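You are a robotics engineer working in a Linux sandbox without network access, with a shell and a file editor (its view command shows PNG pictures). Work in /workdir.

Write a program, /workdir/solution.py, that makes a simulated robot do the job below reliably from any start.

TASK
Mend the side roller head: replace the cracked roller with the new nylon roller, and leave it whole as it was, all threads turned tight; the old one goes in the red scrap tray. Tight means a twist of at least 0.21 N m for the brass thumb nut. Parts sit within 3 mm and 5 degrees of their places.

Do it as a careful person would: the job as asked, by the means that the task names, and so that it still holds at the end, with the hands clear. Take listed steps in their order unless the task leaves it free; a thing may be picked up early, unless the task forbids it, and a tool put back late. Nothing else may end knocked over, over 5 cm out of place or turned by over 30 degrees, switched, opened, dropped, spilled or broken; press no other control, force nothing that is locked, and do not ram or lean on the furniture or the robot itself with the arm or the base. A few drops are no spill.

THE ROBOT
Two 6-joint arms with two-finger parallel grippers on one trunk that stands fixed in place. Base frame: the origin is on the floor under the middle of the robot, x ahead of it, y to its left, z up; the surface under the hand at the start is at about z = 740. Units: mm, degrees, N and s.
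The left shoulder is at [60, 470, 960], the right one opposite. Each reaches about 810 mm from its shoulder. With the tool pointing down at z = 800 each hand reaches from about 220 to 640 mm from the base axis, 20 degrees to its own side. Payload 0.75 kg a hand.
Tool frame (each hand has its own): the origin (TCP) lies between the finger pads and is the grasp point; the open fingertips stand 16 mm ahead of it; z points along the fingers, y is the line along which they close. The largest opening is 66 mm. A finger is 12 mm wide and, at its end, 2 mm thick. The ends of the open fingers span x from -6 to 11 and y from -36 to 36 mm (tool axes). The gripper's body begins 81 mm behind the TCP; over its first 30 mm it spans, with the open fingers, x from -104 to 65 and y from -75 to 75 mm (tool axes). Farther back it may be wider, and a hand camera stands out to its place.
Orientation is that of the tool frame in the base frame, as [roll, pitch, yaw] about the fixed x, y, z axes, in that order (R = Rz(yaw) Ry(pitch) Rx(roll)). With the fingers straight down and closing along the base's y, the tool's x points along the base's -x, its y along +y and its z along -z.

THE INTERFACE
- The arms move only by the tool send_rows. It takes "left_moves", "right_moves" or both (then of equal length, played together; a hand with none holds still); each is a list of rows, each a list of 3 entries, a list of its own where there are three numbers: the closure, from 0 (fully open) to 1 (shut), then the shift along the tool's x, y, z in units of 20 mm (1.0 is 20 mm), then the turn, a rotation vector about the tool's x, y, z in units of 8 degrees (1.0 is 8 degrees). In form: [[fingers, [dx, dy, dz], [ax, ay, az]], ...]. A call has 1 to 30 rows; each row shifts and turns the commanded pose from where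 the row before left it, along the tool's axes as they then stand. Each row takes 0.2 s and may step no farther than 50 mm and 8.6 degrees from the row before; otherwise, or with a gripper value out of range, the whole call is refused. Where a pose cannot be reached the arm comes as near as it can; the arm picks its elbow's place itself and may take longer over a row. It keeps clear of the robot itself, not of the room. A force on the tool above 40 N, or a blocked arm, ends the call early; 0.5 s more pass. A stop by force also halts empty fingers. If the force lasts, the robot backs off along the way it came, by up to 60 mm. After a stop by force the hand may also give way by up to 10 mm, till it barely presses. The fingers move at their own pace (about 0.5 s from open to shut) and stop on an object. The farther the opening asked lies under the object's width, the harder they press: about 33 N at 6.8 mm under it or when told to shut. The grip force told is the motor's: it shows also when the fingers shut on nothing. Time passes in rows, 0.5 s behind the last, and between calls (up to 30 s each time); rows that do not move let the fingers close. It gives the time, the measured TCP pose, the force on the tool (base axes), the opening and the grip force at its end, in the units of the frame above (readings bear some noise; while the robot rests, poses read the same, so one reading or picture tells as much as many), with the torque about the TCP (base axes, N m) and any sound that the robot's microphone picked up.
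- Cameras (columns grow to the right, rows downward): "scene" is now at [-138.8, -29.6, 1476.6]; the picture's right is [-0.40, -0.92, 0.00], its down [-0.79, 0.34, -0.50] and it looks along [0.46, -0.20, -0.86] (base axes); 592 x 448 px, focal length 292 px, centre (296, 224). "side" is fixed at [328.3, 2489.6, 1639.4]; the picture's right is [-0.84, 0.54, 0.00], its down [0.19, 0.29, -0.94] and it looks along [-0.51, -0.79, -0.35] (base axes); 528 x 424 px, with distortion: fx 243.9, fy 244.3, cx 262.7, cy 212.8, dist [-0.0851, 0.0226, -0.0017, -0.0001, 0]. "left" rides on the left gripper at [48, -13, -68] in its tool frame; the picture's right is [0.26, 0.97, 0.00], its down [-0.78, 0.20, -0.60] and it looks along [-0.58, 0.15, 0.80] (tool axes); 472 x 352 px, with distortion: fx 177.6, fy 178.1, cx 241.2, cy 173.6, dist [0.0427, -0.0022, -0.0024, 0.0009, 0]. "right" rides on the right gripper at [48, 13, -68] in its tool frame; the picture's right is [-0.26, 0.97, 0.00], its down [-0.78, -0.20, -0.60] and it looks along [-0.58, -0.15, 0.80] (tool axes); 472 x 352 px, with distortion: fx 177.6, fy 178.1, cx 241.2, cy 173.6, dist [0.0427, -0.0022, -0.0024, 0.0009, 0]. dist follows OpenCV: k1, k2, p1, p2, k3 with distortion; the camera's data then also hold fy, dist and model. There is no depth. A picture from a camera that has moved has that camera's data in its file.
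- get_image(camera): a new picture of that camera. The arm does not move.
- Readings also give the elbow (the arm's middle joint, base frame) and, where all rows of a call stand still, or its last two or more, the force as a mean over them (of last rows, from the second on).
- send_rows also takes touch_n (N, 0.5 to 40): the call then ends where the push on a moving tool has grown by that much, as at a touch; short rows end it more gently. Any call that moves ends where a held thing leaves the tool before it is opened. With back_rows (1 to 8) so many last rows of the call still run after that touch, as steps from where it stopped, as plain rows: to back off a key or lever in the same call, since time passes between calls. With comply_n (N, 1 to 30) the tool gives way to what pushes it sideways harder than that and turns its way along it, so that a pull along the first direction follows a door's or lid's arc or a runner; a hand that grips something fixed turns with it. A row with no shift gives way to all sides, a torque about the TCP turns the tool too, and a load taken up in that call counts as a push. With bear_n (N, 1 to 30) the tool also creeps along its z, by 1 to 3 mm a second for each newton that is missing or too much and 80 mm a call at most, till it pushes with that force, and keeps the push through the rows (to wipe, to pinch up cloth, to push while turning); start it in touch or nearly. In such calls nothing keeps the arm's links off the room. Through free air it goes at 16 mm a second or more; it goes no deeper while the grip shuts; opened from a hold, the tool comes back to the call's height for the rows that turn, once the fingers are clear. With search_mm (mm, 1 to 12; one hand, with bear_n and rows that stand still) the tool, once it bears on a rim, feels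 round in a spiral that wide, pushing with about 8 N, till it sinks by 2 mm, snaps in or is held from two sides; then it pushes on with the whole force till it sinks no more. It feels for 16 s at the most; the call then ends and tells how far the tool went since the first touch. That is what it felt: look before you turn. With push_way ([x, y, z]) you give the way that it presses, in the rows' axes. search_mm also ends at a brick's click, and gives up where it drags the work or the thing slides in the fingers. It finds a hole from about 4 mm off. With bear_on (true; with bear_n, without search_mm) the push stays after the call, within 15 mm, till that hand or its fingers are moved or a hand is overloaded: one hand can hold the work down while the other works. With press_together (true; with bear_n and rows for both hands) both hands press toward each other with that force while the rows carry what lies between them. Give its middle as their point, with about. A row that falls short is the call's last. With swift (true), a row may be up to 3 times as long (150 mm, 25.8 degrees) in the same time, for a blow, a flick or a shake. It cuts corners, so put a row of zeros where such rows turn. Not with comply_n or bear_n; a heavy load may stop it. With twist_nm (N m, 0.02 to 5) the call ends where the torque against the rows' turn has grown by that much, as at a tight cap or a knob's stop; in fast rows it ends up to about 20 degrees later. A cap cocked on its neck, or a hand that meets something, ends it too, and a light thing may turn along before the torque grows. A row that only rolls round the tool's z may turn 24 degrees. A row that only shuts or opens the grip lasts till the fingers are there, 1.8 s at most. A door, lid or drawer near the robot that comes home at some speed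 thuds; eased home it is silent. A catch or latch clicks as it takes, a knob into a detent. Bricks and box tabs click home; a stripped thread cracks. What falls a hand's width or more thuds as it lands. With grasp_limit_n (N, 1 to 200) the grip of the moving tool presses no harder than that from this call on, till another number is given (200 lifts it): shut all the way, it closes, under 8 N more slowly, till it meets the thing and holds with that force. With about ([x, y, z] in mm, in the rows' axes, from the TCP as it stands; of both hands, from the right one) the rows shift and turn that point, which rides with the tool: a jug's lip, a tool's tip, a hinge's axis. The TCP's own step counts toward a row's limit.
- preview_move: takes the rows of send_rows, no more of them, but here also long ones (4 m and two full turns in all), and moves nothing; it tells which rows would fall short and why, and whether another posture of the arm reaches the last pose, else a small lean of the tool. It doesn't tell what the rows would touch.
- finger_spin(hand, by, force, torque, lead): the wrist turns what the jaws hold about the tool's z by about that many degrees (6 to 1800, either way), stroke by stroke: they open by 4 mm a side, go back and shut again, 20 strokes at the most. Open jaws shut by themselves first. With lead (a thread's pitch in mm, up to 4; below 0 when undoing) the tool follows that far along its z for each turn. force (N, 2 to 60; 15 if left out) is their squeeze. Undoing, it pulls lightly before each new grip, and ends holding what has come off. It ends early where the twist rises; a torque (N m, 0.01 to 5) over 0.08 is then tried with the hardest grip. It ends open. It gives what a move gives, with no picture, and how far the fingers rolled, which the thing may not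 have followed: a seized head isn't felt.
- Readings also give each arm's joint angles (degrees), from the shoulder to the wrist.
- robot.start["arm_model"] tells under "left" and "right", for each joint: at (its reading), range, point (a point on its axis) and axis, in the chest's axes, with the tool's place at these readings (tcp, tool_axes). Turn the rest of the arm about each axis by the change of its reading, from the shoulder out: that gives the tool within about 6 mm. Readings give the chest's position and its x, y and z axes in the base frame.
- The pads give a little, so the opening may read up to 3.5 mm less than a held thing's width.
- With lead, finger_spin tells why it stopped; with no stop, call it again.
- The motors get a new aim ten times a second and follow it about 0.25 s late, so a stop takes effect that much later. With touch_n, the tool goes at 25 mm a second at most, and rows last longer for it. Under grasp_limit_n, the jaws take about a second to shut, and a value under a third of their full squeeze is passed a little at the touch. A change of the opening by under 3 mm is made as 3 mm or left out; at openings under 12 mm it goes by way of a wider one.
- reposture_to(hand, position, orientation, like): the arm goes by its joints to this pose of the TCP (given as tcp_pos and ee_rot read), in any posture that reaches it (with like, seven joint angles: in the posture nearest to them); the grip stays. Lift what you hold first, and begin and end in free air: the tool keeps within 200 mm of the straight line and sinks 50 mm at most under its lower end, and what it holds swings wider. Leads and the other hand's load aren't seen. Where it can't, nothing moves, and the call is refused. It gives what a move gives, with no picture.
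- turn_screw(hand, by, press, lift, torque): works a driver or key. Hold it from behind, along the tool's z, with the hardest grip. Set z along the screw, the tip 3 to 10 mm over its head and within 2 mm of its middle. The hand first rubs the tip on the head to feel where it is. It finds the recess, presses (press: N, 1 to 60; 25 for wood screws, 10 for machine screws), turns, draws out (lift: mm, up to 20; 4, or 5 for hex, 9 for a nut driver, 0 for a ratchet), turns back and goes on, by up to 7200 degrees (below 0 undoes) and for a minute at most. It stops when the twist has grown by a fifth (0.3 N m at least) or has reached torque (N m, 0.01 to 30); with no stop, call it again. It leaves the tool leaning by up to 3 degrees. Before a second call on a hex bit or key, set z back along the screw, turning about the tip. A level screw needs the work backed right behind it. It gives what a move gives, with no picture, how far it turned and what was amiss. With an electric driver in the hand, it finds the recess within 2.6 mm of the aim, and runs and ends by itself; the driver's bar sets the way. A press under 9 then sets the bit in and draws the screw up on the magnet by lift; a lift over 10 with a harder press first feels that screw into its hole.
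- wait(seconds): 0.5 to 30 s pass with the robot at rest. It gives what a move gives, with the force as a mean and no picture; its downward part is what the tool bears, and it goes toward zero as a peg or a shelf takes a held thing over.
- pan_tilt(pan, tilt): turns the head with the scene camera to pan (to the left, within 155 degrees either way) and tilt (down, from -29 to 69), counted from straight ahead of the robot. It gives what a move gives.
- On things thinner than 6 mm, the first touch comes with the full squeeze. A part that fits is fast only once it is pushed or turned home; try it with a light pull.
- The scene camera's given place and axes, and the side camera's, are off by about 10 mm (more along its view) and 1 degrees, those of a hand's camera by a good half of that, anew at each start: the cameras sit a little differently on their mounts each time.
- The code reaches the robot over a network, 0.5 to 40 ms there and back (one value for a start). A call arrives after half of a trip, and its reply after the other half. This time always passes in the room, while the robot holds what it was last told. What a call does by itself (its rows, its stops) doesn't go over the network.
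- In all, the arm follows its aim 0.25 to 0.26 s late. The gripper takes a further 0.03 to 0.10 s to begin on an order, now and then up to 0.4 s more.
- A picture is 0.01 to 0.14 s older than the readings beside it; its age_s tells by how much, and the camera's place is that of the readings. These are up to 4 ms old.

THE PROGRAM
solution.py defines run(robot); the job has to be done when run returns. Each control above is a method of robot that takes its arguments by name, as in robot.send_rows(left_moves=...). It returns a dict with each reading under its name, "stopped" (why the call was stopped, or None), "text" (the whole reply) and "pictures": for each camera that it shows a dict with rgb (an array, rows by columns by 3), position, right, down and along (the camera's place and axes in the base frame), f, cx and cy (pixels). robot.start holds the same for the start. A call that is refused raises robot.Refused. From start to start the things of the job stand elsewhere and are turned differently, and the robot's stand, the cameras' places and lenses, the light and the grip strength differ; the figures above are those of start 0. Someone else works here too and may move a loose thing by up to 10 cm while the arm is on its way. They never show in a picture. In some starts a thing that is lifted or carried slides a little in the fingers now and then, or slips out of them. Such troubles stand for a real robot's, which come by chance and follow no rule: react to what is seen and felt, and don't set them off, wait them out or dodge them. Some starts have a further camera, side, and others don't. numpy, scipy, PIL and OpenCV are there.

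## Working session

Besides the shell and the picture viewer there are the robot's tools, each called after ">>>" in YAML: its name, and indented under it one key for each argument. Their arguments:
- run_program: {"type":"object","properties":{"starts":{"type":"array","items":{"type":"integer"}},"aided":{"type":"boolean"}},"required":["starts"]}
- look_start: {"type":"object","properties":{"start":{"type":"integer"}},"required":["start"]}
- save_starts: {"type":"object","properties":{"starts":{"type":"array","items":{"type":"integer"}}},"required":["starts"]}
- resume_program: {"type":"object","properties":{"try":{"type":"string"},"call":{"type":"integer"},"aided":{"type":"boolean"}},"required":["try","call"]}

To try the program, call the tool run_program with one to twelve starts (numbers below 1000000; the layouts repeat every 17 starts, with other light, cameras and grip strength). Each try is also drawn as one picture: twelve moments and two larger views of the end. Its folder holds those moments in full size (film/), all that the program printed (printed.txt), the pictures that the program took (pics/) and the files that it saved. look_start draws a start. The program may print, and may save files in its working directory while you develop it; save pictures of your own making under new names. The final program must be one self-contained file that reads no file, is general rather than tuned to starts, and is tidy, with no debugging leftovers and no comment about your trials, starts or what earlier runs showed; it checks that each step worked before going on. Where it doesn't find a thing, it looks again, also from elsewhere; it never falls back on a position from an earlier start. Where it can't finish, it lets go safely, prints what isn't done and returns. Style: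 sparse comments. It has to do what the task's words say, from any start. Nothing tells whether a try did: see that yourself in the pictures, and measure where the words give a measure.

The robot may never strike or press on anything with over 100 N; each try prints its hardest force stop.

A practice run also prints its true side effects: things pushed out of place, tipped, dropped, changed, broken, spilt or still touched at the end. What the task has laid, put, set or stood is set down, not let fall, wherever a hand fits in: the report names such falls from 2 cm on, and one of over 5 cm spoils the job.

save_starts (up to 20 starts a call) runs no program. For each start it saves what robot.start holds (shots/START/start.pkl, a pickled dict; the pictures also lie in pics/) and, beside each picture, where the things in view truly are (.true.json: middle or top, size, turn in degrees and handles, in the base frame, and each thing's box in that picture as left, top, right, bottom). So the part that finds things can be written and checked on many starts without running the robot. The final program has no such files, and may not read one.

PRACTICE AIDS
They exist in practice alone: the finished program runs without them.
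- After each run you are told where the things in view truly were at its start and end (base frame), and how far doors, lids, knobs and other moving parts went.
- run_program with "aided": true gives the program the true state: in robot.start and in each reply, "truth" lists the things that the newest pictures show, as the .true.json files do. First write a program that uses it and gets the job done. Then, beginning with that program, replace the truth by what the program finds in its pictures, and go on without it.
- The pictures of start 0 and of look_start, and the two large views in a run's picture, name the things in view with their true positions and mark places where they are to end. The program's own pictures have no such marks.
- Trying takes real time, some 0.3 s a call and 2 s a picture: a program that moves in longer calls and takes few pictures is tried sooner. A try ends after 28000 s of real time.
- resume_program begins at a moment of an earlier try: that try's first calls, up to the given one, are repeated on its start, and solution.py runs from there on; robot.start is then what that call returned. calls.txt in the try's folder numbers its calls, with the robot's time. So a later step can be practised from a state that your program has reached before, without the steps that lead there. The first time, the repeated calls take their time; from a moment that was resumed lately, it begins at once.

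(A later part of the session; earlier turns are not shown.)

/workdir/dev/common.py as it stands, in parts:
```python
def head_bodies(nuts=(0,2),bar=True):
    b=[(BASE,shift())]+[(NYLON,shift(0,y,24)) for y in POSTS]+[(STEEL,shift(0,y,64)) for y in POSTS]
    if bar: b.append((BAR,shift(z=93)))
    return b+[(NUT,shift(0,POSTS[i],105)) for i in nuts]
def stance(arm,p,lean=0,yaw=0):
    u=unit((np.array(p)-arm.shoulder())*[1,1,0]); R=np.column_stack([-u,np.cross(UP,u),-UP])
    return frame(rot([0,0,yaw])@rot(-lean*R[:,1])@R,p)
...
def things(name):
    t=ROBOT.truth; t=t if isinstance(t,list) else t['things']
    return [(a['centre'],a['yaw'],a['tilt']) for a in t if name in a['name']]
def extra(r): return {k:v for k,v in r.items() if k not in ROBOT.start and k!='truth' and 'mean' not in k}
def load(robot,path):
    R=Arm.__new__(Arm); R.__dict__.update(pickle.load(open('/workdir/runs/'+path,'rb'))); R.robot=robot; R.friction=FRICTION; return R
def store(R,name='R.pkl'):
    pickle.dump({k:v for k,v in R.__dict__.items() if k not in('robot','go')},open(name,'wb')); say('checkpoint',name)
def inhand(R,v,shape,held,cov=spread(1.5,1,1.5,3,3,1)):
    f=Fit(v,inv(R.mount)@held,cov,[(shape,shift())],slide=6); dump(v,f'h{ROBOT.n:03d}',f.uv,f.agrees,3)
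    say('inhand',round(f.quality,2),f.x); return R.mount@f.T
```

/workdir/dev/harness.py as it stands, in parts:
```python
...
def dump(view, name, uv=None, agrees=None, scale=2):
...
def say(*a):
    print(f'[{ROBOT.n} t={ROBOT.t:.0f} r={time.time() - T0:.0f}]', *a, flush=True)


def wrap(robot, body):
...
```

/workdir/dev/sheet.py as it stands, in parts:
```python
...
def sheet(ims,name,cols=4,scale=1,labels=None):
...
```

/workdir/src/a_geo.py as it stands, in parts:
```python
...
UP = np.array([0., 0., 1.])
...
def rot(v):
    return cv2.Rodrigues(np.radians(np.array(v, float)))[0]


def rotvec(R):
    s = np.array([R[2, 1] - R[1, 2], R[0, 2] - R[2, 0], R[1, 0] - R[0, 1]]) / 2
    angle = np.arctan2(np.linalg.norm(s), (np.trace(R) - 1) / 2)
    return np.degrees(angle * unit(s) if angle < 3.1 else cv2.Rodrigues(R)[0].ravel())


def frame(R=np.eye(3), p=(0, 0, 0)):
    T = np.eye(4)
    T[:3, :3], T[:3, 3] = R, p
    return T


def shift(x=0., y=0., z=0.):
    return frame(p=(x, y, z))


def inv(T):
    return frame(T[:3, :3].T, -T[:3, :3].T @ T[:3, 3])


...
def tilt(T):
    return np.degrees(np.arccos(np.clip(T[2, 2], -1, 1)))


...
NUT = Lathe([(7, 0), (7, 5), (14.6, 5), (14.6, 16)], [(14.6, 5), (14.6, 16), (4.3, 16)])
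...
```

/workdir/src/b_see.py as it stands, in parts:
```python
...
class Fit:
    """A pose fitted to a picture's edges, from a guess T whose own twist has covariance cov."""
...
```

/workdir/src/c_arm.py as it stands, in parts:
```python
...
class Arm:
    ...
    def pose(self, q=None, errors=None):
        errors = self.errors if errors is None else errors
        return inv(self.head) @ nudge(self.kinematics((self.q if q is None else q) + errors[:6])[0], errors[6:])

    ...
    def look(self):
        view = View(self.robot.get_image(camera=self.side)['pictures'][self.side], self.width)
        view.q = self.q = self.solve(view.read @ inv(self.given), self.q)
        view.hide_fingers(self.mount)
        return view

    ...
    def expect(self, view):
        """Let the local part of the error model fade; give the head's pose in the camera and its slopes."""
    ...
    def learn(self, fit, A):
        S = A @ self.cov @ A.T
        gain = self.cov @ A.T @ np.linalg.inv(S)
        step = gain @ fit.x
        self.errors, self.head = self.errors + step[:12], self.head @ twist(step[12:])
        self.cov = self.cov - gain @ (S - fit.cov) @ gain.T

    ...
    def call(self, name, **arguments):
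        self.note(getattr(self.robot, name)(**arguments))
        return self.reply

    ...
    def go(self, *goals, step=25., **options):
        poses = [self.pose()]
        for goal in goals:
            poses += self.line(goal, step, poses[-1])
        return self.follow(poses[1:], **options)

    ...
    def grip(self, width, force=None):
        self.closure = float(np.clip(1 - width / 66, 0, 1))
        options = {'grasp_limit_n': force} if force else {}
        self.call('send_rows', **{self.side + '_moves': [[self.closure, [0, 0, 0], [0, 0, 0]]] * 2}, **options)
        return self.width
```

```bash
cd /workdir; cat dev/e2.py dev/e3.py dev/e4.py; tail -30 runs/012_start0/out.txt; ls runs/012_start0 runs/012_start0/film; cat dev/sheet.py
```

```text
def stance(arm,p,lean=0,yaw=0):
    u=unit((np.array(p)-arm.shoulder())*[1,1,0]); R=np.column_stack([-u,np.cross(UP,u),-UP])
    return frame(rot([0,0,yaw])@rot(-lean*R[:,1])@R,p)
def body(robot):
    np.set_printoptions(sign=' ',floatmode='fixed')
    R,L=Arm(robot,'right'),Arm(robot,'left')
    L.go(stance(L,[250,330,260])); R.go(stance(R,[420,-120,220])); R.call('wait',seconds=20)
    q0=R.q.copy(); T0=R.pose()
    def show(tag):
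        J=R.kinematics(R.q)[1]; r=R.reply; tau=np.degrees(J[:3].T@np.array(r.get('right_mean force',r['right_ft_force'])))/1000+J[3:].T@r['right_moment']
        print(tag,(R.q-q0)[:5],untwist(inv(T0)@R.pose())[:3],-tau[1:3])
    Z=[0,[0,0,0],[0,0,0]]
    for i in range(8): R.call('send_rows',right_moves=[Z]*5); show('still')
    for i in range(5): R.call('wait',seconds=1); show('wait')
    for i in range(10): R.call('send_rows',right_moves=[[0,[0,0,.001],[0,0,0]]]+[Z]*4); show('tiny')
    for i in range(8): R.call('send_rows',right_moves=[[0,[0,.025*(-1)**i,0],[0,0,0]]]+[Z]*4); show('y.5')
    for i in range(8): R.call('send_rows',right_moves=[[0,[0,.1*(-1)**i,0],[0,0,0]]]+[Z]*4); show('y2')
    for i in range(12): R.call('send_rows',right_moves=[[0,[0,0,.1],[0,0,0]]]+[Z]*2); show('z2')
    for i in range(8): R.call('send_rows',right_moves=[[0,[0,0,.025],[0,0,0]]]*10+[Z]*2); show('z5slow')
    for i in range(6): R.call('send_rows',right_moves=[[0,[0,0,.1],[0,0,0]]]*3+[Z]*2,touch_n=5); show('z6touch')
def run(robot): wrap(robot,body)
def body(robot):
    R=Arm.__new__(Arm); R.__dict__.update(pickle.load(open('/workdir/runs/009_start0/R.pkl','rb'))); R.robot=robot
    Z=[0,0,0]
    def rows(rs,**k): return R.call('send_rows',right_moves=rs,**k)
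    R.grip(40); G=stance(R,[0,-85,128])
    rows([[R.closure,Z,[0,0,3]]]*7)
    for i in range(18):
        G1=shift(z=i*.93)@G@twist([0,0,0,0,0,168]); 
        for k in range(3):
            d=gap(G1,R.pose())
            if np.hypot(*d[:2])<1.2 and abs(d[2])<1.5: break
            R.go(G1)
        say('pre',gap(G1,R.pose()),k)
        R.closure=.72
        r=rows([[R.closure,Z,Z]]+[[R.closure,Z,[0,0,-3]]]*14); G2=G1@twist([0,0,0,0,0,-336])
        say('stroke',i,gap(G2,R.pose()),R.width,r['right_gripper_force'],r['right_ft_force'],r['right_moment'],r['stopped'],extra(r))
        z0=R.pose()[2,3]
        if i>=2:
            r=rows([[R.closure,[0,0,-.25],Z]]*3+[[R.closure,Z,Z]]*2); say('pull',R.pose()[2,3]-z0,r['right_mean force'],R.width)
            if R.pose()[2,3]-z0>3.5: break
            rows([[R.closure,[0,0,.375],Z]]*2)
        R.closure=1-40/66
        rows([[R.closure,Z,Z]]+[[R.closure,Z,[0,0,3]]]*14)
        v=R.look(); dump(v,f'n{i}'); say(things('brass')[-1])
    v=R.look(); dump(v,'free'); say(things('brass'))
    R.go(shift(z=25)@R.pose()); v=R.look(); dump(v,'free2',scale=3)
    rows([[R.closure,Z,[0,0,3]]]*7); R.go(shift(z=10)@R.pose()); v=R.look(); dump(v,'free3',scale=3)
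    pickle.dump({k:v for k,v in R.__dict__.items() if k not in('robot','go')},open('R.pkl','wb')); say('checkpoint')
def run(robot): wrap(robot,body)
def body(robot):
    R=load(robot,'010_start0/R.pkl'); Z=[0,0,0]
    def rows(rs,**k): return R.call('send_rows',right_moves=rs,**k)
    held=frame(rot([180,0,0]),[0,0,23])
    def seeh():
        nonlocal held
        v=R.look(); held=inhand(R,v,NUT,held); T,A=R.expect(v)
        f=Fit(v,T,A@R.cov@A.T,head_bodies((2,)),covers=[(NUT,inv(R.mount)@held)],slide=4); R.learn(f,A); say('see',round(f.quality,2),f.x); dump(v,f'v{ROBOT.n:03d}',f.uv,f.agrees,3)
    seeh(); seeh(); say(held)
    # side views of the stud
    for yaw,lean in ():
        R.go(shift(z=20)@R.pose()); R.go(stance(R,[0,-85,185],lean,yaw)@shift(x=-15)); seeh()
    R.go(stance(R,[0,-85,175])); seeh()
    for off in([0,0],[1,0],[0,1],[-1,0],[0,-1],[2,0],[0,2],[-2,0],[0,-3],[0,0]):
        N=R.pose()@held; N=frame(rot(np.degrees(np.cross(N[:3,2],UP)))@N[:3,:3],[off[0],-85+off[1],0])
        at=lambda z: shift(z=z)@N@inv(held)
        R.go(at(140)); 
        for z in(132,127,124): R.go(at(z),step=3)
        p0=(R.pose()@held)[:3,3]
        st=R.go(at(104),step=2,touch_n=4,contact=True); P=R.pose()@held
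        say('off',off,'before',p0-[0,-85,0],'after',P[:3,3]-[0,-85,0],round(tilt(P),1),st,R.reply['right_ft_force'])
        v=R.look(); dump(v,f'o{ROBOT.n}'); say(things('brass')[-1])
        if off==[0,0] and ROBOT.n>40: break
        R.go(shift(z=22)@R.pose(),step=5)
    store(R)
def run(robot): wrap(robot,body)
[1 t=110 r=1] see 0.84 [ 0.07 -0.06  0.16 -0.03  0.06 -0.01]
[2 t=110 r=1] inhand 0.72 [ 0.25  0.02  0.33  0.23 -0.15  0.  ]
[2 t=110 r=1] see 0.85 [ 0.1   0.18  0.06  0.01  0.   -0.01]
[2 t=110 r=1] [[ 1.   -0.   -0.01  0.64]
 [ 0.   -1.    0.01  0.03]
 [-0.01 -0.01 -1.   21.91]
 [ 0.    0.    0.    1.  ]]
[4 t=111 r=3] inhand 0.8 [ 0.22  0.13  0.17  0.52 -0.48 -0.  ]
[4 t=111 r=3] see 0.86 [-0.2  -0.21 -0.18 -0.04  0.   -0.03]
[9 t=118 r=9] off [0, 0] before [  1.27   0.82 127.38] after [  2.12   1.5  119.16] 0.7 True [0.8, 1.1, 0.6]
[10 t=118 r=9] ([452.0, -103.0, 867.0], -84.0, 2)
[16 t=125 r=16] off [1, 0] before [ -0.79  -0.53 127.91] after [  2.93   1.55 119.27] 0.8 True [1.6, 1.0, 0.9]
[17 t=125 r=17] ([453.0, -103.0, 867.0], -84.0, 2)
[23 t=133 r=24] off [0, 1] before [ -0.53   2.11 126.09] after [ -0.67  -0.6  115.34] 0.6 True [0.8, 0.7, -2.4]
[24 t=133 r=24] ([450.0, -106.0, 863.0], -84.0, 1)
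[30 t=140 r=31] off [-1, 0] before [ -2.44  -0.86 122.61] after [ -0.91  -0.8  117.97] 0.1 True [1.4, 2.2, -1.3]
[31 t=140 r=31] ([449.0, -105.0, 866.0], -84.0, 1)
[37 t=148 r=38] off [0, -1] before [  1.26  -0.6  128.08] after [  0.17  -2.05 119.36] 0.2 True [-1.3, -1.2, 0.1]
[38 t=148 r=39] ([451.0, -106.0, 867.0], -85.0, 5)
[44 t=156 r=46] off [2, 0] before [  0.86   0.39 126.7 ] after [  3.24   1.19 119.78] 0.6 True [0.0, 0.4, 0.9]
[45 t=156 r=46] ([454.0, -103.0, 868.0], -85.0, 6)
[51 t=163 r=53] off [0, 2] before [ -0.92   2.11 121.99] after [ -0.37   2.03 119.28] 0.3 True [1.2, 0.2, 0.1]
[52 t=163 r=53] ([450.0, -103.0, 867.0], -85.0, 3)
[58 t=170 r=59] off [-2, 0] before [ -2.6   -1.37 122.91] after [ -0.7    0.26 118.59] 0.1 True [-0.6, -0.6, 0.1]
[59 t=170 r=60] ([450.0, -105.0, 867.0], -87.0, 2)
[65 t=178 r=67] off [0, -3] before [ -0.27  -4.9  123.06] after [ -0.45  -4.78 118.86] 0.7 True [-0.1, -1.4, 0.3]
[66 t=178 r=67] ([450.0, -109.0, 867.0], -87.0, 3)
[72 t=186 r=75] off [0, 0] before [ -1.27   0.71 124.1 ] after [  0.03  -0.3  112.14] 0.3 True [-0.4, -0.2, -0.4]
[73 t=186 r=76] ([450.0, -105.0, 860.0], -88.0, 0)
[73 t=186 r=76] checkpoint R.pkl
runs/012_start0:
R.pkl
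calls.txt
film
film.png
h001.jpg
h002.jpg
h004.jpg
log.pkl
o10.jpg
o17.jpg
o24.jpg
o31.jpg
o38.jpg
o45.jpg
o52.jpg
o59.jpg
o66.jpg
o73.jpg
out.txt
pics
printed.txt
solution.py
v001.jpg
v002.jpg
v004.jpg

runs/012_start0/film:
00_110s.png
01_117s.png
02_125s.png
03_133s.png
04_140s.png
05_148s.png
06_148s.png
07_156s.png
08_165s.png
09_174s.png
10_184s.png
11_186s.png
import sys,pickle,numpy as np
from PIL import Image,ImageDraw
def pics(run):
    L=pickle.load(open(f'runs/{run}/log.pkl','rb'))
    out=[];last=None
    for i,(n,k,r) in enumerate(L):
        if 'left_tcp_pos' in r: last=r
        if n=='get_image':
            for c,p in r['pictures'].items(): out.append((i,c,p,last))
    return out
def sheet(ims,name,cols=4,scale=1,labels=None):
    h,w=ims[0].shape[:2]; w=int(w*scale);h=int(h*scale)
    rows=(len(ims)+cols-1)//cols
    W=Image.new('RGB',(w*cols,h*rows))
    for j,im in enumerate(ims):
        I=Image.fromarray(im).resize((w,h),Image.BICUBIC)
        ImageDraw.Draw(I).text((3,3),str(labels[j] if labels else j),fill=(255,255,0))
        W.paste(I,((j%cols)*w,(j//cols)*h))
    W.save(name)
if __name__=='__main__':
    P=pics(sys.argv[1])
    idx=eval(sys.argv[2]) if len(sys.argv)>2 else range(len(P))
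    idx=[i for i in idx if i<len(P)]
    sheet([P[i][2]['rgb'] for i in idx],'tmp/sheet.png',int(sys.argv[3]) if len(sys.argv)>3 else 4,float(sys.argv[4]) if len(sys.argv)>4 else 1,idx)
    print(len(P))
```

View /workdir/start0/pics/000_scene.png

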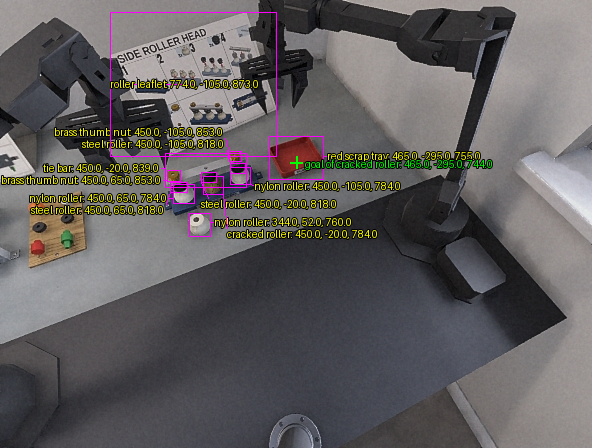

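View /workdir/start0/pics/000_right.png

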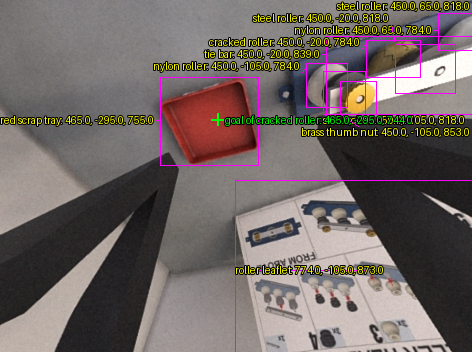

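```bash
cd /workdir; cat > dev/e5.py <<'EOF'
def body(robot):
    R=load(robot,'012_start0/R.pkl'); Z=[0,0,0]
    def rows(rs,**k): return R.call('send_rows',right_moves=rs,**k)
    G=R.pose(); say(G, R.q)
    c=R.closure
    r=rows([[c,[0,0,.03],[0,0,3]]]*7,twist_nm=.25); say('first',R.pose()[:3,3],R.q[5],r['right_ft_force'],r['right_moment'],extra(r))
    for i in range(9):
        R.closure=1-40/66
        rows([[R.closure,Z,Z]]+[[R.closure,Z,[0,0,-3]]]*int((R.q[5]+170)/24))
        v=R.look(); dump(v,f'n{i}'); say(things('brass')[-1], R.pose()[:3,3], R.q[5])
        R.closure=.72
        r=rows([[R.closure,Z,Z]]+[[R.closure,[0,0,.004],[0,0,3]]]*int((170-R.q[5])/24),twist_nm=.15)
        say('stroke',i,R.pose()[:3,3],R.q[5],R.width,r['right_gripper_force'],r['right_ft_force'],r['right_moment'],r['stopped'],extra(r))
        if r['stopped'] or any(k.startswith('stopped in') for k in r): 
            say(r['text']); break
    for j in range(6):
        r=rows([[R.closure,Z,[0,0,.5]]]+[[R.closure,Z,Z]]*2); say('more',R.q[5],r['right_moment'],r['right_ft_force'],extra(r))
        v=R.look(); say(things('brass')[-1])
    R.grip(40); v=R.look(); dump(v,'end'); say(things('brass')[-1],R.reply['right_moment'])
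    store(R)
def run(robot): wrap(robot,body)
EOF
cat > mk.sh <<'EOF'
#!/bin/bash
cd /workdir; cat src/a_geo.py src/b_see.py src/c_arm.py dev/harness.py dev/common.py dev/$1.py > solution.py
EOF
chmod +x mk.sh; ./mk.sh e5; tail -3 runs/012_start0/calls.txt
```

```text
157 183.9 s send_rows
158 186.2 s send_rows
159 186.2 s get_image
```

>>> resume_program:
  try: "012_start0"
  call: 159
  aided: true

```text
start 0: the program ran to its end; ended at 245 s after 36 calls; force stops 0; side effects: none; picture: runs/013_start0/film.png
truly, at the start (base frame, mm): nylon roller middle [450.0, 65.0, 784.0], turned -90.0 degrees; steel roller middle [450.0, 65.0, 818.0], turned -90.0 degrees; nylon roller middle [344.0, 52.0, 760.0], turned 110.0 degrees; steel roller middle [450.0, -20.0, 818.0], turned -90.0 degrees; nylon roller middle [450.0, -105.0, 784.0], turned -90.0 degrees; steel roller middle [450.0, -105.0, 818.0], turned -90.0 degrees; tie bar middle [450.0, -20.0, 839.0], turned -90.0 degrees; brass thumb nut middle [450.0, 65.0, 853.0], turned -90.0 degrees; brass thumb nut middle [450.0, -105.0, 853.0], turned -90.0 degrees; cracked roller middle [450.0, -20.0, 784.0], turned -90.0 degrees; former scrap top [465.0, -295.0, 744.0], turned -90.0 degrees; red scrap tray middle [465.0, -295.0, 755.0], turned -90.0 degrees; roller leaflet middle [774.0, -105.0, 873.0], turned -80.0 degrees
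truly, at the end (base frame, mm): nylon roller middle [450.0, 65.0, 784.0], turned -90.0 degrees; steel roller middle [450.0, 65.0, 818.0], turned -90.0 degrees; nylon roller middle [344.0, 52.0, 760.0], turned 110.0 degrees; steel roller middle [450.0, -20.0, 818.0], turned -90.0 degrees; nylon roller middle [450.0, -105.0, 784.0], turned -90.0 degrees; steel roller middle [450.0, -105.0, 818.0], turned -90.0 degrees; tie bar middle [450.0, -20.0, 839.0], turned -90.0 degrees; brass thumb nut middle [450.0, 65.0, 853.0], turned -90.0 degrees; brass thumb nut middle [450.0, -105.0, 853.0], turned -110.0 degrees; cracked roller middle [450.0, -20.0, 784.0], turned -90.0 degrees; former scrap top [465.0, -295.0, 744.0], turned -90.0 degrees; red scrap tray middle [465.0, -295.0, 755.0], turned -90.0 degrees; hose spigot middle [433.0, 386.0, 765.0], turned -90.0 degrees; roller leaflet middle [774.0, -105.0, 873.0], turned -80.0 degrees; drain plug middle [443.0, 458.0, 765.0], turned -90.0 degrees; black thumb nut middle [510.0, 386.0, 756.0], turned 90.0 degrees
```

```bash
cd /workdir; cat runs/013_start0/out.txt; cat runs/013_start0/printed.txt | head
```

```text
[0 t=186 r=68] [[ -0.71  -0.71   0.    -0.  ]
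 [ -0.71   0.71   0.03 -84.95]
 [ -0.02   0.01  -1.   134.08]
 [  0.     0.     0.     1.  ]] [43.64 40.61 64.07 -1.35 73.87 -2.17]
[1 t=188 r=71] first [ -0.55 -86.03 133.41] 164.9978679296791 [-0.7, -2.0, 3.6] [-0.14, -0.26, 0.05] {"right joints allow a turn about the tool's z of": [10.0, -340.0]}
[3 t=192 r=73] ([450.0, -105.0, 860.0], 104.0, 0) [ -0.49 -85.88 132.02] -145.88843098227724
[4 t=196 r=77] stroke 0 [ -0.24 -85.74 131.7 ] 164.9533774755241 28.8 33.2 [0.0, 0.0, 0.6] [-0.11, -0.26, 0.03] None {"right joints allow a turn about the tool's z of": [10.0, -340.0]}
[6 t=199 r=79] ([450.0, -105.0, 859.0], 156.0, 0) [ -0.67 -85.74 131.38] -145.70330198462162
[7 t=203 r=82] stroke 1 [ -0.55 -85.64 130.8 ] 165.30456139549557 29.0 32.6 [-1.4, -0.8, 2.5] [-0.05, -0.26, 0.03] None {"right joints allow a turn about the tool's z of": [10.0, -340.0]}
[9 t=206 r=85] ([450.0, -105.0, 858.0], -156.0, 0) [ -1.09 -84.8  130.42] -146.01329542507958
[10 t=210 r=88] stroke 2 [ -0.14 -85.84 129.69] 165.36352496426423 28.2 29.8 [0.2, 0.1, 2.0] [-0.11, -0.24, 0.01] None {"right joints allow a turn about the tool's z of": [10.0, -340.0]}
[12 t=213 r=91] ([450.0, -105.0, 857.0], -108.0, 0) [ -0.66 -85.62 127.65] -145.80768566583075
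[13 t=217 r=94] stroke 3 [ -0.23 -85.54 127.3 ] 165.23578127587297 29.0 32.3 [-1.4, 0.4, -0.2] [0.0, -0.15, 0.04] None {"right joints allow a turn about the tool's z of": [10.0, -340.0]}
[15 t=221 r=96] ([450.0, -105.0, 856.0], -58.0, 0) [ -1.02 -85.4  127.08] -146.13103297545516
[16 t=224 r=100] stroke 4 [ -0.14 -85.73 126.4 ] 165.12826436526345 28.8 32.3 [-1.1, -0.7, 1.6] [-0.14, -0.24, 0.03] None {"right joints allow a turn about the tool's z of": [10.0, -340.0]}
[18 t=228 r=102] ([450.0, -105.0, 854.0], -11.0, 0) [ -0.82 -85.93 126.17] -145.6493171026354
[19 t=231 r=106] stroke 5 [ -0.54 -86.23 125.2 ] 165.22726187783425 28.2 31.3 [-1.7, -2.8, 4.4] [-0.19, -0.15, 0.05] None {"right joints allow a turn about the tool's z of": [10.0, -340.0]}
[21 t=235 r=108] ([450.0, -105.0, 853.0], 42.0, 0) [ -0.06 -84.85 124.46] -145.71855755634047
[22 t=237 r=110] stroke 6 [ -1.64 -86.1  123.94] 9.645208382631457 29.0 32.9 [-4.1, -2.4, -0.2] [-0.17, 0.0, -0.44] stopped in row 10 (right hand): the torque grew by the amount asked; the commanded pose is now the measured one {"right joints allow a turn about the tool's z of": [170.0, -180.0], 'stopped in row 10 (right hand)': 'the torque grew by the amount asked; the commanded pose is now the measured one'}
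[22 t=237 r=110] time_s: 237.4
left_tcp_pos: [248.4, 330.2, 1000.2]
left_ee_rot: [-179.5, 0.6, 143.8]
left_ft_force: [0.2, -0.8, -0.7]
left_moment: [0.01, 0.0, -0.02]
left_width: 66.0
left_gripper_force: 0.0
left_joint angles: [36.1, -22.8, 0.0, 124.3, 0.6, 77.9, -0.3]
left_elbow: [9.9, 505.9, 1260.1]
right_tcp_pos: [449.2, -104.7, 863.1]
right_ee_rot: [-179.1, 0.9, -145.8]
right_ft_force: [-4.1, -2.4, -0.2]
right_moment: [-0.17, 0.0, -0.44]
right_width: 29.0
right_gripper_force: 32.9
right_joint angles: [43.6, 41.3, 0.0, 64.7, -1.0, 73.3, 9.7]
right_elbow: [236.0, -303.1, 1146.1]
right joints allow a turn about the tool's z of: [170.0, -180.0]
chest position: [-0.1, -0.0, 960.0]
chest axes: [[1.0, 0.0, 0.0001], [0.0, 1.0, 0.0001], [-0.0001, -0.0001, 1.0]]
head pan, tilt: [-23.5, 59.9]
stopped in row 10 (right hand): the torque grew by the amount asked; the commanded pose is now the measured one
[23 t=238 r=112] more 8.482346709221368 [0.12, 0.1, 0.04] [-2.8, -3.8, 0.8] {"right joints allow a turn about the tool's z of": [160.0, -180.0]}
[24 t=238 r=112] ([450.0, -105.0, 853.0], -109.0, 0)
[25 t=240 r=114] more 11.851705830116067 [-0.25, -0.05, 0.14] [-1.0, -1.8, 3.2] {"right joints allow a turn about the tool's z of": [160.0, -180.0]}
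[26 t=240 r=114] ([450.0, -105.0, 853.0], -109.0, 0)
[27 t=241 r=116] more 15.525639685251587 [-0.11, -0.05, 0.22] [-0.6, -1.4, 1.6] {"right joints allow a turn about the tool's z of": [150.0, -190.0]}
[28 t=241 r=116] ([450.0, -105.0, 853.0], -109.0, 0)
[29 t=242 r=118] more 18.570414473833758 [0.06, -0.06, 0.33] [-3.2, -4.6, -1.8] {"right joints allow a turn about the tool's z of": [150.0, -190.0]}
[30 t=242 r=118] ([450.0, -105.0, 853.0], -109.0, 0)
[31 t=243 r=120] more 22.001064468337642 [0.06, -0.03, 0.51] [-0.7, -2.1, 0.6] {"right joints allow a turn about the tool's z of": [150.0, -200.0]}
[32 t=243 r=120] ([450.0, -105.0, 853.0], -110.0, 0)
[33 t=244 r=122] more 25.621877970688775 [-0.22, -0.01, 0.5] [0.4, -0.2, 3.5] {"right joints allow a turn about the tool's z of": [140.0, -200.0]}
[34 t=244 r=122] ([450.0, -105.0, 853.0], -110.0, 0)
[36 t=245 r=123] ([450.0, -105.0, 853.0], -110.0, 0) [-0.08, 0.0, 0.02]
[36 t=245 r=123] checkpoint R.pkl
```

```bash
cd /workdir; cat > tmp/s1.py <<'EOF'
import sys,pickle; sys.path.insert(0,'dev')
from sheet import *
ims=[pickle.load(open(f'shots/{n}/start.pkl','rb'))['pictures']['scene']['rgb'] for n in range(17)]
print([i.shape for i in ims])
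import cv2
sheet([cv2.resize(i,(592,448)) for i in ims[:16]],'tmp/sheet.png',4,.75)
EOF
python tmp/s1.py
```

```text
[(448, 592, 3), (448, 592, 3), (448, 592, 3), (448, 592, 3), (448, 592, 3), (448, 592, 3), (448, 592, 3), (448, 592, 3), (448, 592, 3), (448, 592, 3), (448, 592, 3), (448, 592, 3), (448, 592, 3), (448, 592, 3), (448, 592, 3), (448, 592, 3), (448, 592, 3)]
```

View /workdir/tmp/sheet.png

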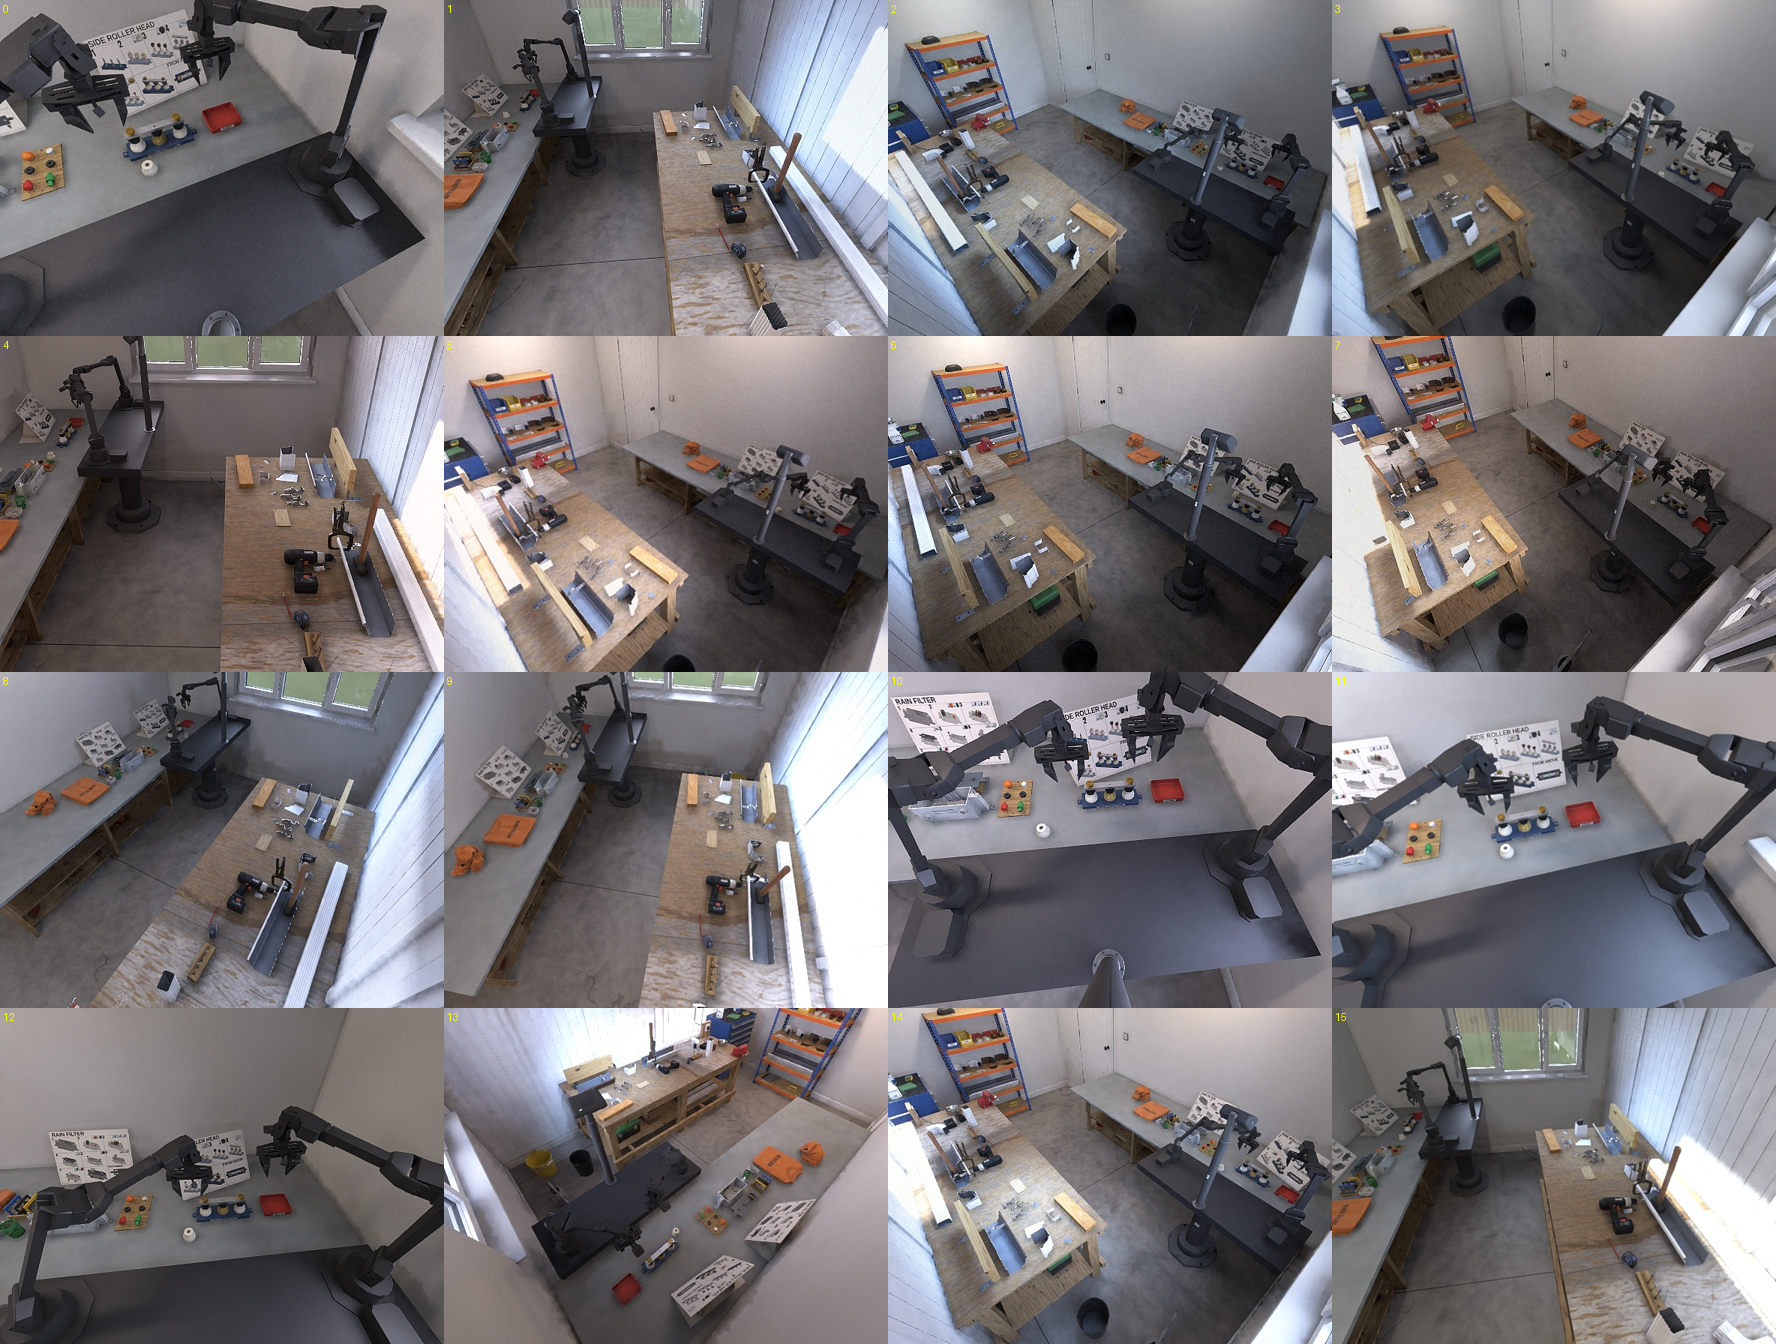

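```bash
cd /workdir; cat > dev/e6.py <<'EOF'
def body(robot):
    R=load(robot,'010_start0/R.pkl'); Z=[0,0,0]
    def rows(rs,**k): return R.call('send_rows',right_moves=rs,**k)
    held=frame(rot([180,0,0]),[0,0,23])
    def seeh():
        nonlocal held
        v=R.look(); held=inhand(R,v,NUT,held); T,A=R.expect(v)
        f=Fit(v,T,A@R.cov@A.T,head_bodies((2,)),covers=[(NUT,inv(R.mount)@held)],slide=4); R.learn(f,A); say('see',round(f.quality,2),f.x); dump(v,f'v{ROBOT.n:03d}',f.uv,f.agrees,3)
    seeh(); seeh(); say(held)
    R.go(stance(R,[0,-85,175])); seeh()
    for off in([0,0],[1,0],[0,1.5],[-2,0],[0,-2],[2,2],[0,0]):
        N=R.pose()@held; N=frame(rot(np.degrees(np.cross(N[:3,2],UP)))@N[:3,:3],[off[0],-85+off[1],0])
        at=lambda z: shift(z=z)@N@inv(held)
        R.go(at(140)); 
        R.go(at(124),step=3)
        p0=(R.pose()@held)[:3,3]; t0=ROBOT.t
        r=rows([[R.closure,Z,Z]]*5,bear_n=5,search_mm=4); P=R.pose()@held; R.lag=np.zeros(6)
        say('off',off,'before',p0-[0,-85,0],'after',P[:3,3]-[0,-85,0],round(tilt(P),1),R.reply['right_ft_force'],round(ROBOT.t-t0,1),extra(r))
        v=R.look(); dump(v,f'o{ROBOT.n}'); say(things('brass')[-1])
        R.go(shift(z=28)@R.pose(),step=5); seeh(); say('tilt in hand',rotvec(held[:3,:3]@rot([180,0,0])))
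def run(robot): wrap(robot,body)
EOF
./mk.sh e6
```

```text
(no output)
```

>>> resume_program:
  try: "010_start0"
  call: 86
  aided: true

```text
start 0: the program ran to its end; ended at 206 s after 46 calls; force stops 0; side effects: former nut is still touched; picture: runs/014_start0/film.png
truly, at the start (base frame, mm): nylon roller middle [450.0, 65.0, 784.0], turned -90.0 degrees; steel roller middle [450.0, 65.0, 818.0], turned -90.0 degrees; nylon roller middle [344.0, 52.0, 760.0], turned 110.0 degrees; steel roller middle [450.0, -20.0, 818.0], turned -90.0 degrees; nylon roller middle [450.0, -105.0, 784.0], turned -90.0 degrees; steel roller middle [450.0, -105.0, 818.0], turned -90.0 degrees; tie bar middle [450.0, -20.0, 839.0], turned -90.0 degrees; brass thumb nut middle [450.0, 65.0, 853.0], turned -90.0 degrees; brass thumb nut middle [450.0, -105.0, 853.0], turned -90.0 degrees; cracked roller middle [450.0, -20.0, 784.0], turned -90.0 degrees; former scrap top [465.0, -295.0, 744.0], turned -90.0 degrees; red scrap tray middle [465.0, -295.0, 755.0], turned -90.0 degrees; roller leaflet middle [774.0, -105.0, 873.0], turned -80.0 degrees
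truly, at the end (base frame, mm): nylon roller middle [450.0, 65.0, 784.0], turned -90.0 degrees; steel roller middle [450.0, 65.0, 818.0], turned -90.0 degrees; nylon roller middle [344.0, 52.0, 760.0], turned 110.0 degrees; steel roller middle [450.0, -20.0, 818.0], turned -90.0 degrees; nylon roller middle [450.0, -105.0, 784.0], turned -90.0 degrees; steel roller middle [450.0, -105.0, 818.0], turned -90.0 degrees; tie bar middle [450.0, -20.0, 839.0], turned -90.0 degrees; brass thumb nut middle [450.0, 65.0, 853.0], turned -90.0 degrees; brass thumb nut middle [447.0, -107.0, 879.0], turned -91.0 degrees; cracked roller middle [450.0, -20.0, 784.0], turned -90.0 degrees; former scrap top [465.0, -295.0, 744.0], turned -90.0 degrees; red scrap tray middle [465.0, -295.0, 755.0], turned -90.0 degrees; hose spigot middle [433.0, 386.0, 765.0], turned -90.0 degrees; drain plug middle [443.0, 458.0, 765.0], turned -90.0 degrees; roller leaflet middle [774.0, -105.0, 873.0], turned -80.0 degrees; black thumb nut middle [510.0, 386.0, 756.0], turned 90.0 degrees
```

```bash
cd /workdir; cat runs/014_start0/out.txt | cut -c1-420
```

```text
[1 t=110 r=0] inhand 0.77 [ 0.4  -0.05  0.76  0.27 -0.7   0.  ]
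[1 t=110 r=1] see 0.84 [ 0.07 -0.06  0.16 -0.03  0.06 -0.01]
[2 t=110 r=1] inhand 0.72 [ 0.25  0.02  0.33  0.23 -0.15  0.  ]
[2 t=110 r=1] see 0.85 [ 0.1   0.18  0.06  0.01  0.   -0.01]
[2 t=110 r=1] [[ 1.   -0.   -0.01  0.64]
 [ 0.   -1.    0.01  0.03]
 [-0.01 -0.01 -1.   21.91]
 [ 0.    0.    0.    1.  ]]
[4 t=111 r=3] inhand 0.81 [ 0.18  0.11  0.14  0.45 -0.43 -0.  ]
[4 t=111 r=3] see 0.86 [ 0.15 -0.29 -0.1  -0.04 -0.02 -0.05]
[7 t=119 r=9] off [0, 0] before [  0.72  -0.6  129.48] after [ -1.01  -0.58 112.37] 0.9 [-0.6, -0.3, 3.5] 4.8 {"right joints allow a turn about the tool's z of": [170.0, -170.0], 'the right tool went since the first touch': [-2.3, -0.4, -6.5], 'stopped in row 5 (right hand)': 'it sank and bears again, or is held from two sides; the commanded pose is now the measured one'}
[8 t=119 r=10] ([450.0, -105.0, 860.0], -88.0, 0)
[10 t=120 r=12] inhand 0.84 [-0.75  0.01  0.09  0.68 -0.5   0.  ]
[10 t=120 r=12] see 0.9 [-0.29 -0.01  0.19 -0.07  0.05  0.  ]
[10 t=120 r=12] tilt in hand [ 1.63  1.77 -0.01]
[13 t=142 r=33] off [1, 0] before [  4.19   2.56 130.13] after [  0.92   0.83 113.01] 1.0 [1.7, 1.3, 4.8] 18.9 {"right joints allow a turn about the tool's z of": [170.0, -170.0], 'the right tool went since the first touch': [-3.8, -2.2, -6.1], 'stopped in row 5 (right hand)': 'it sank and bears again, or is held from two sides; the commanded pose is now the measured one'}
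[14 t=142 r=34] ([450.0, -105.0, 862.0], -90.0, 6)
[16 t=144 r=36] inhand 0.69 [ 0.31  0.04 -0.68 -1.04 -3.87 -0.  ]
[16 t=144 r=36] see 0.9 [-0.09  0.21  0.06 -0.    0.    0.02]
[16 t=144 r=36] tilt in hand [0.59 5.64 0.07]
[19 t=152 r=45] off [0, 1.5] before [  1.11   2.29 129.82] after [  1.15   0.3  111.17] 0.5 [-1.8, -2.1, 5.4] 5.6 {"right joints allow a turn about the tool's z of": [170.0, -170.0], 'the right tool went since the first touch': [-2.2, -3.3, -6.5], 'stopped in row 5 (right hand)': 'it sank and bears again, or is held from two sides; the commanded pose is now the measured one'}
[20 t=152 r=45] ([450.0, -105.0, 860.0], -91.0, 0)
[22 t=154 r=47] inhand 0.84 [ 0.75 -0.09  0.65  0.13 -0.32  0.  ]
[22 t=154 r=47] see 0.88 [-0.15 -0.04  0.36 -0.03 -0.01 -0.03]
[22 t=154 r=47] tilt in hand [0.72 5.96 0.06]
[25 t=166 r=58] off [-2, 0] before [  1.41   3.45 135.71] after [  0.31   0.11 111.78] 0.8 [-1.8, -1.6, 5.3] 9.3 {"right joints allow a turn about the tool's z of": [170.0, -170.0], 'the right tool went since the first touch': [-3.0, -5.3, -6.7], 'stopped in row 5 (right hand)': 'it sank and bears again, or is held from two sides; the commanded pose is now the measured one'}
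[26 t=166 r=59] ([450.0, -105.0, 860.0], -91.0, 0)
[28 t=168 r=61] inhand 0.91 [-0.05  0.07  0.08  0.46 -0.71  0.  ]
[28 t=168 r=61] see 0.88 [ 0.03 -0.19 -0.09 -0.04 -0.04 -0.04]
[28 t=168 r=61] tilt in hand [1.18 6.67 0.04]
[31 t=183 r=75] off [0, -2] before [  3.2    0.93 133.63] after [ 15.38   3.55 113.69] 2.3 [0.0, -0.6, 1.0] 12.0 {"right joints allow a turn about the tool's z of": [170.0, -170.0], 'the right tool went since the first touch': [9.0, -0.2, -5.1], 'stopped in row 5 (right hand)': 'it sank and bears again, or is held from two sides; the commanded pose is now the measured one'}
[32 t=183 r=75] ([465.0, -102.0, 862.0], -91.0, 1)
[34 t=184 r=77] inhand 0.81 [ 0.12 -0.06 -0.05 -0.32 -1.12  0.  ]
[34 t=184 r=77] see 0.87 [ 0.08  0.24  0.05 -0.02  0.02  0.  ]
[34 t=184 r=77] tilt in hand [0.86 7.79 0.07]
[37 t=194 r=86] off [2, 2] before [  2.59   2.91 130.64] after [  9.97   9.55 113.42] 1.3 [-0.1, 0.2, 2.1] 6.7 {"right joints allow a turn about the tool's z of": [170.0, -170.0], 'the right tool went since the first touch': [4.5, 4.3, -4.9], 'stopped in row 5 (right hand)': 'it sank and bears again, or is held from two sides; the commanded pose is now the measured one'}
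[38 t=194 r=86] ([460.0, -95.0, 862.0], -91.0, 1)
[40 t=196 r=88] inhand 0.85 [ 0.05  0.04 -0.03  0.06 -0.64  0.  ]
[40 t=196 r=88] see 0.88 [ 0.29 -0.07 -0.01 -0.02 -0.01 -0.03]
[40 t=196 r=88] tilt in hand [0.91 8.43 0.07]
[43 t=204 r=97] off [0, 0] before [  0.83  -0.29 130.33] after [  0.06  -0.13 111.78] 0.2 [-0.6, -0.7, -0.9] 5.8 {"right joints allow a turn about the tool's z of": [170.0, -170.0], 'the right tool went since the first touch': [-3.0, -1.9, -6.6], 'stopped in row 5 (right hand)': 'it sank and bears again, or is held from two sides; the commanded pose is now the measured one'}
[44 t=204 r=97] ([450.0, -105.0, 860.0], -91.0, 0)
[46 t=206 r=99] inhand 0.87 [ 0.32 -0.01  0.22  0.14 -0.25 -0.  ]
[46 t=206 r=99] see 0.88 [ 0.02 -0.2   0.22  0.02 -0.06 -0.02]
[46 t=206 r=99] tilt in hand [1.06 8.68 0.06]
```

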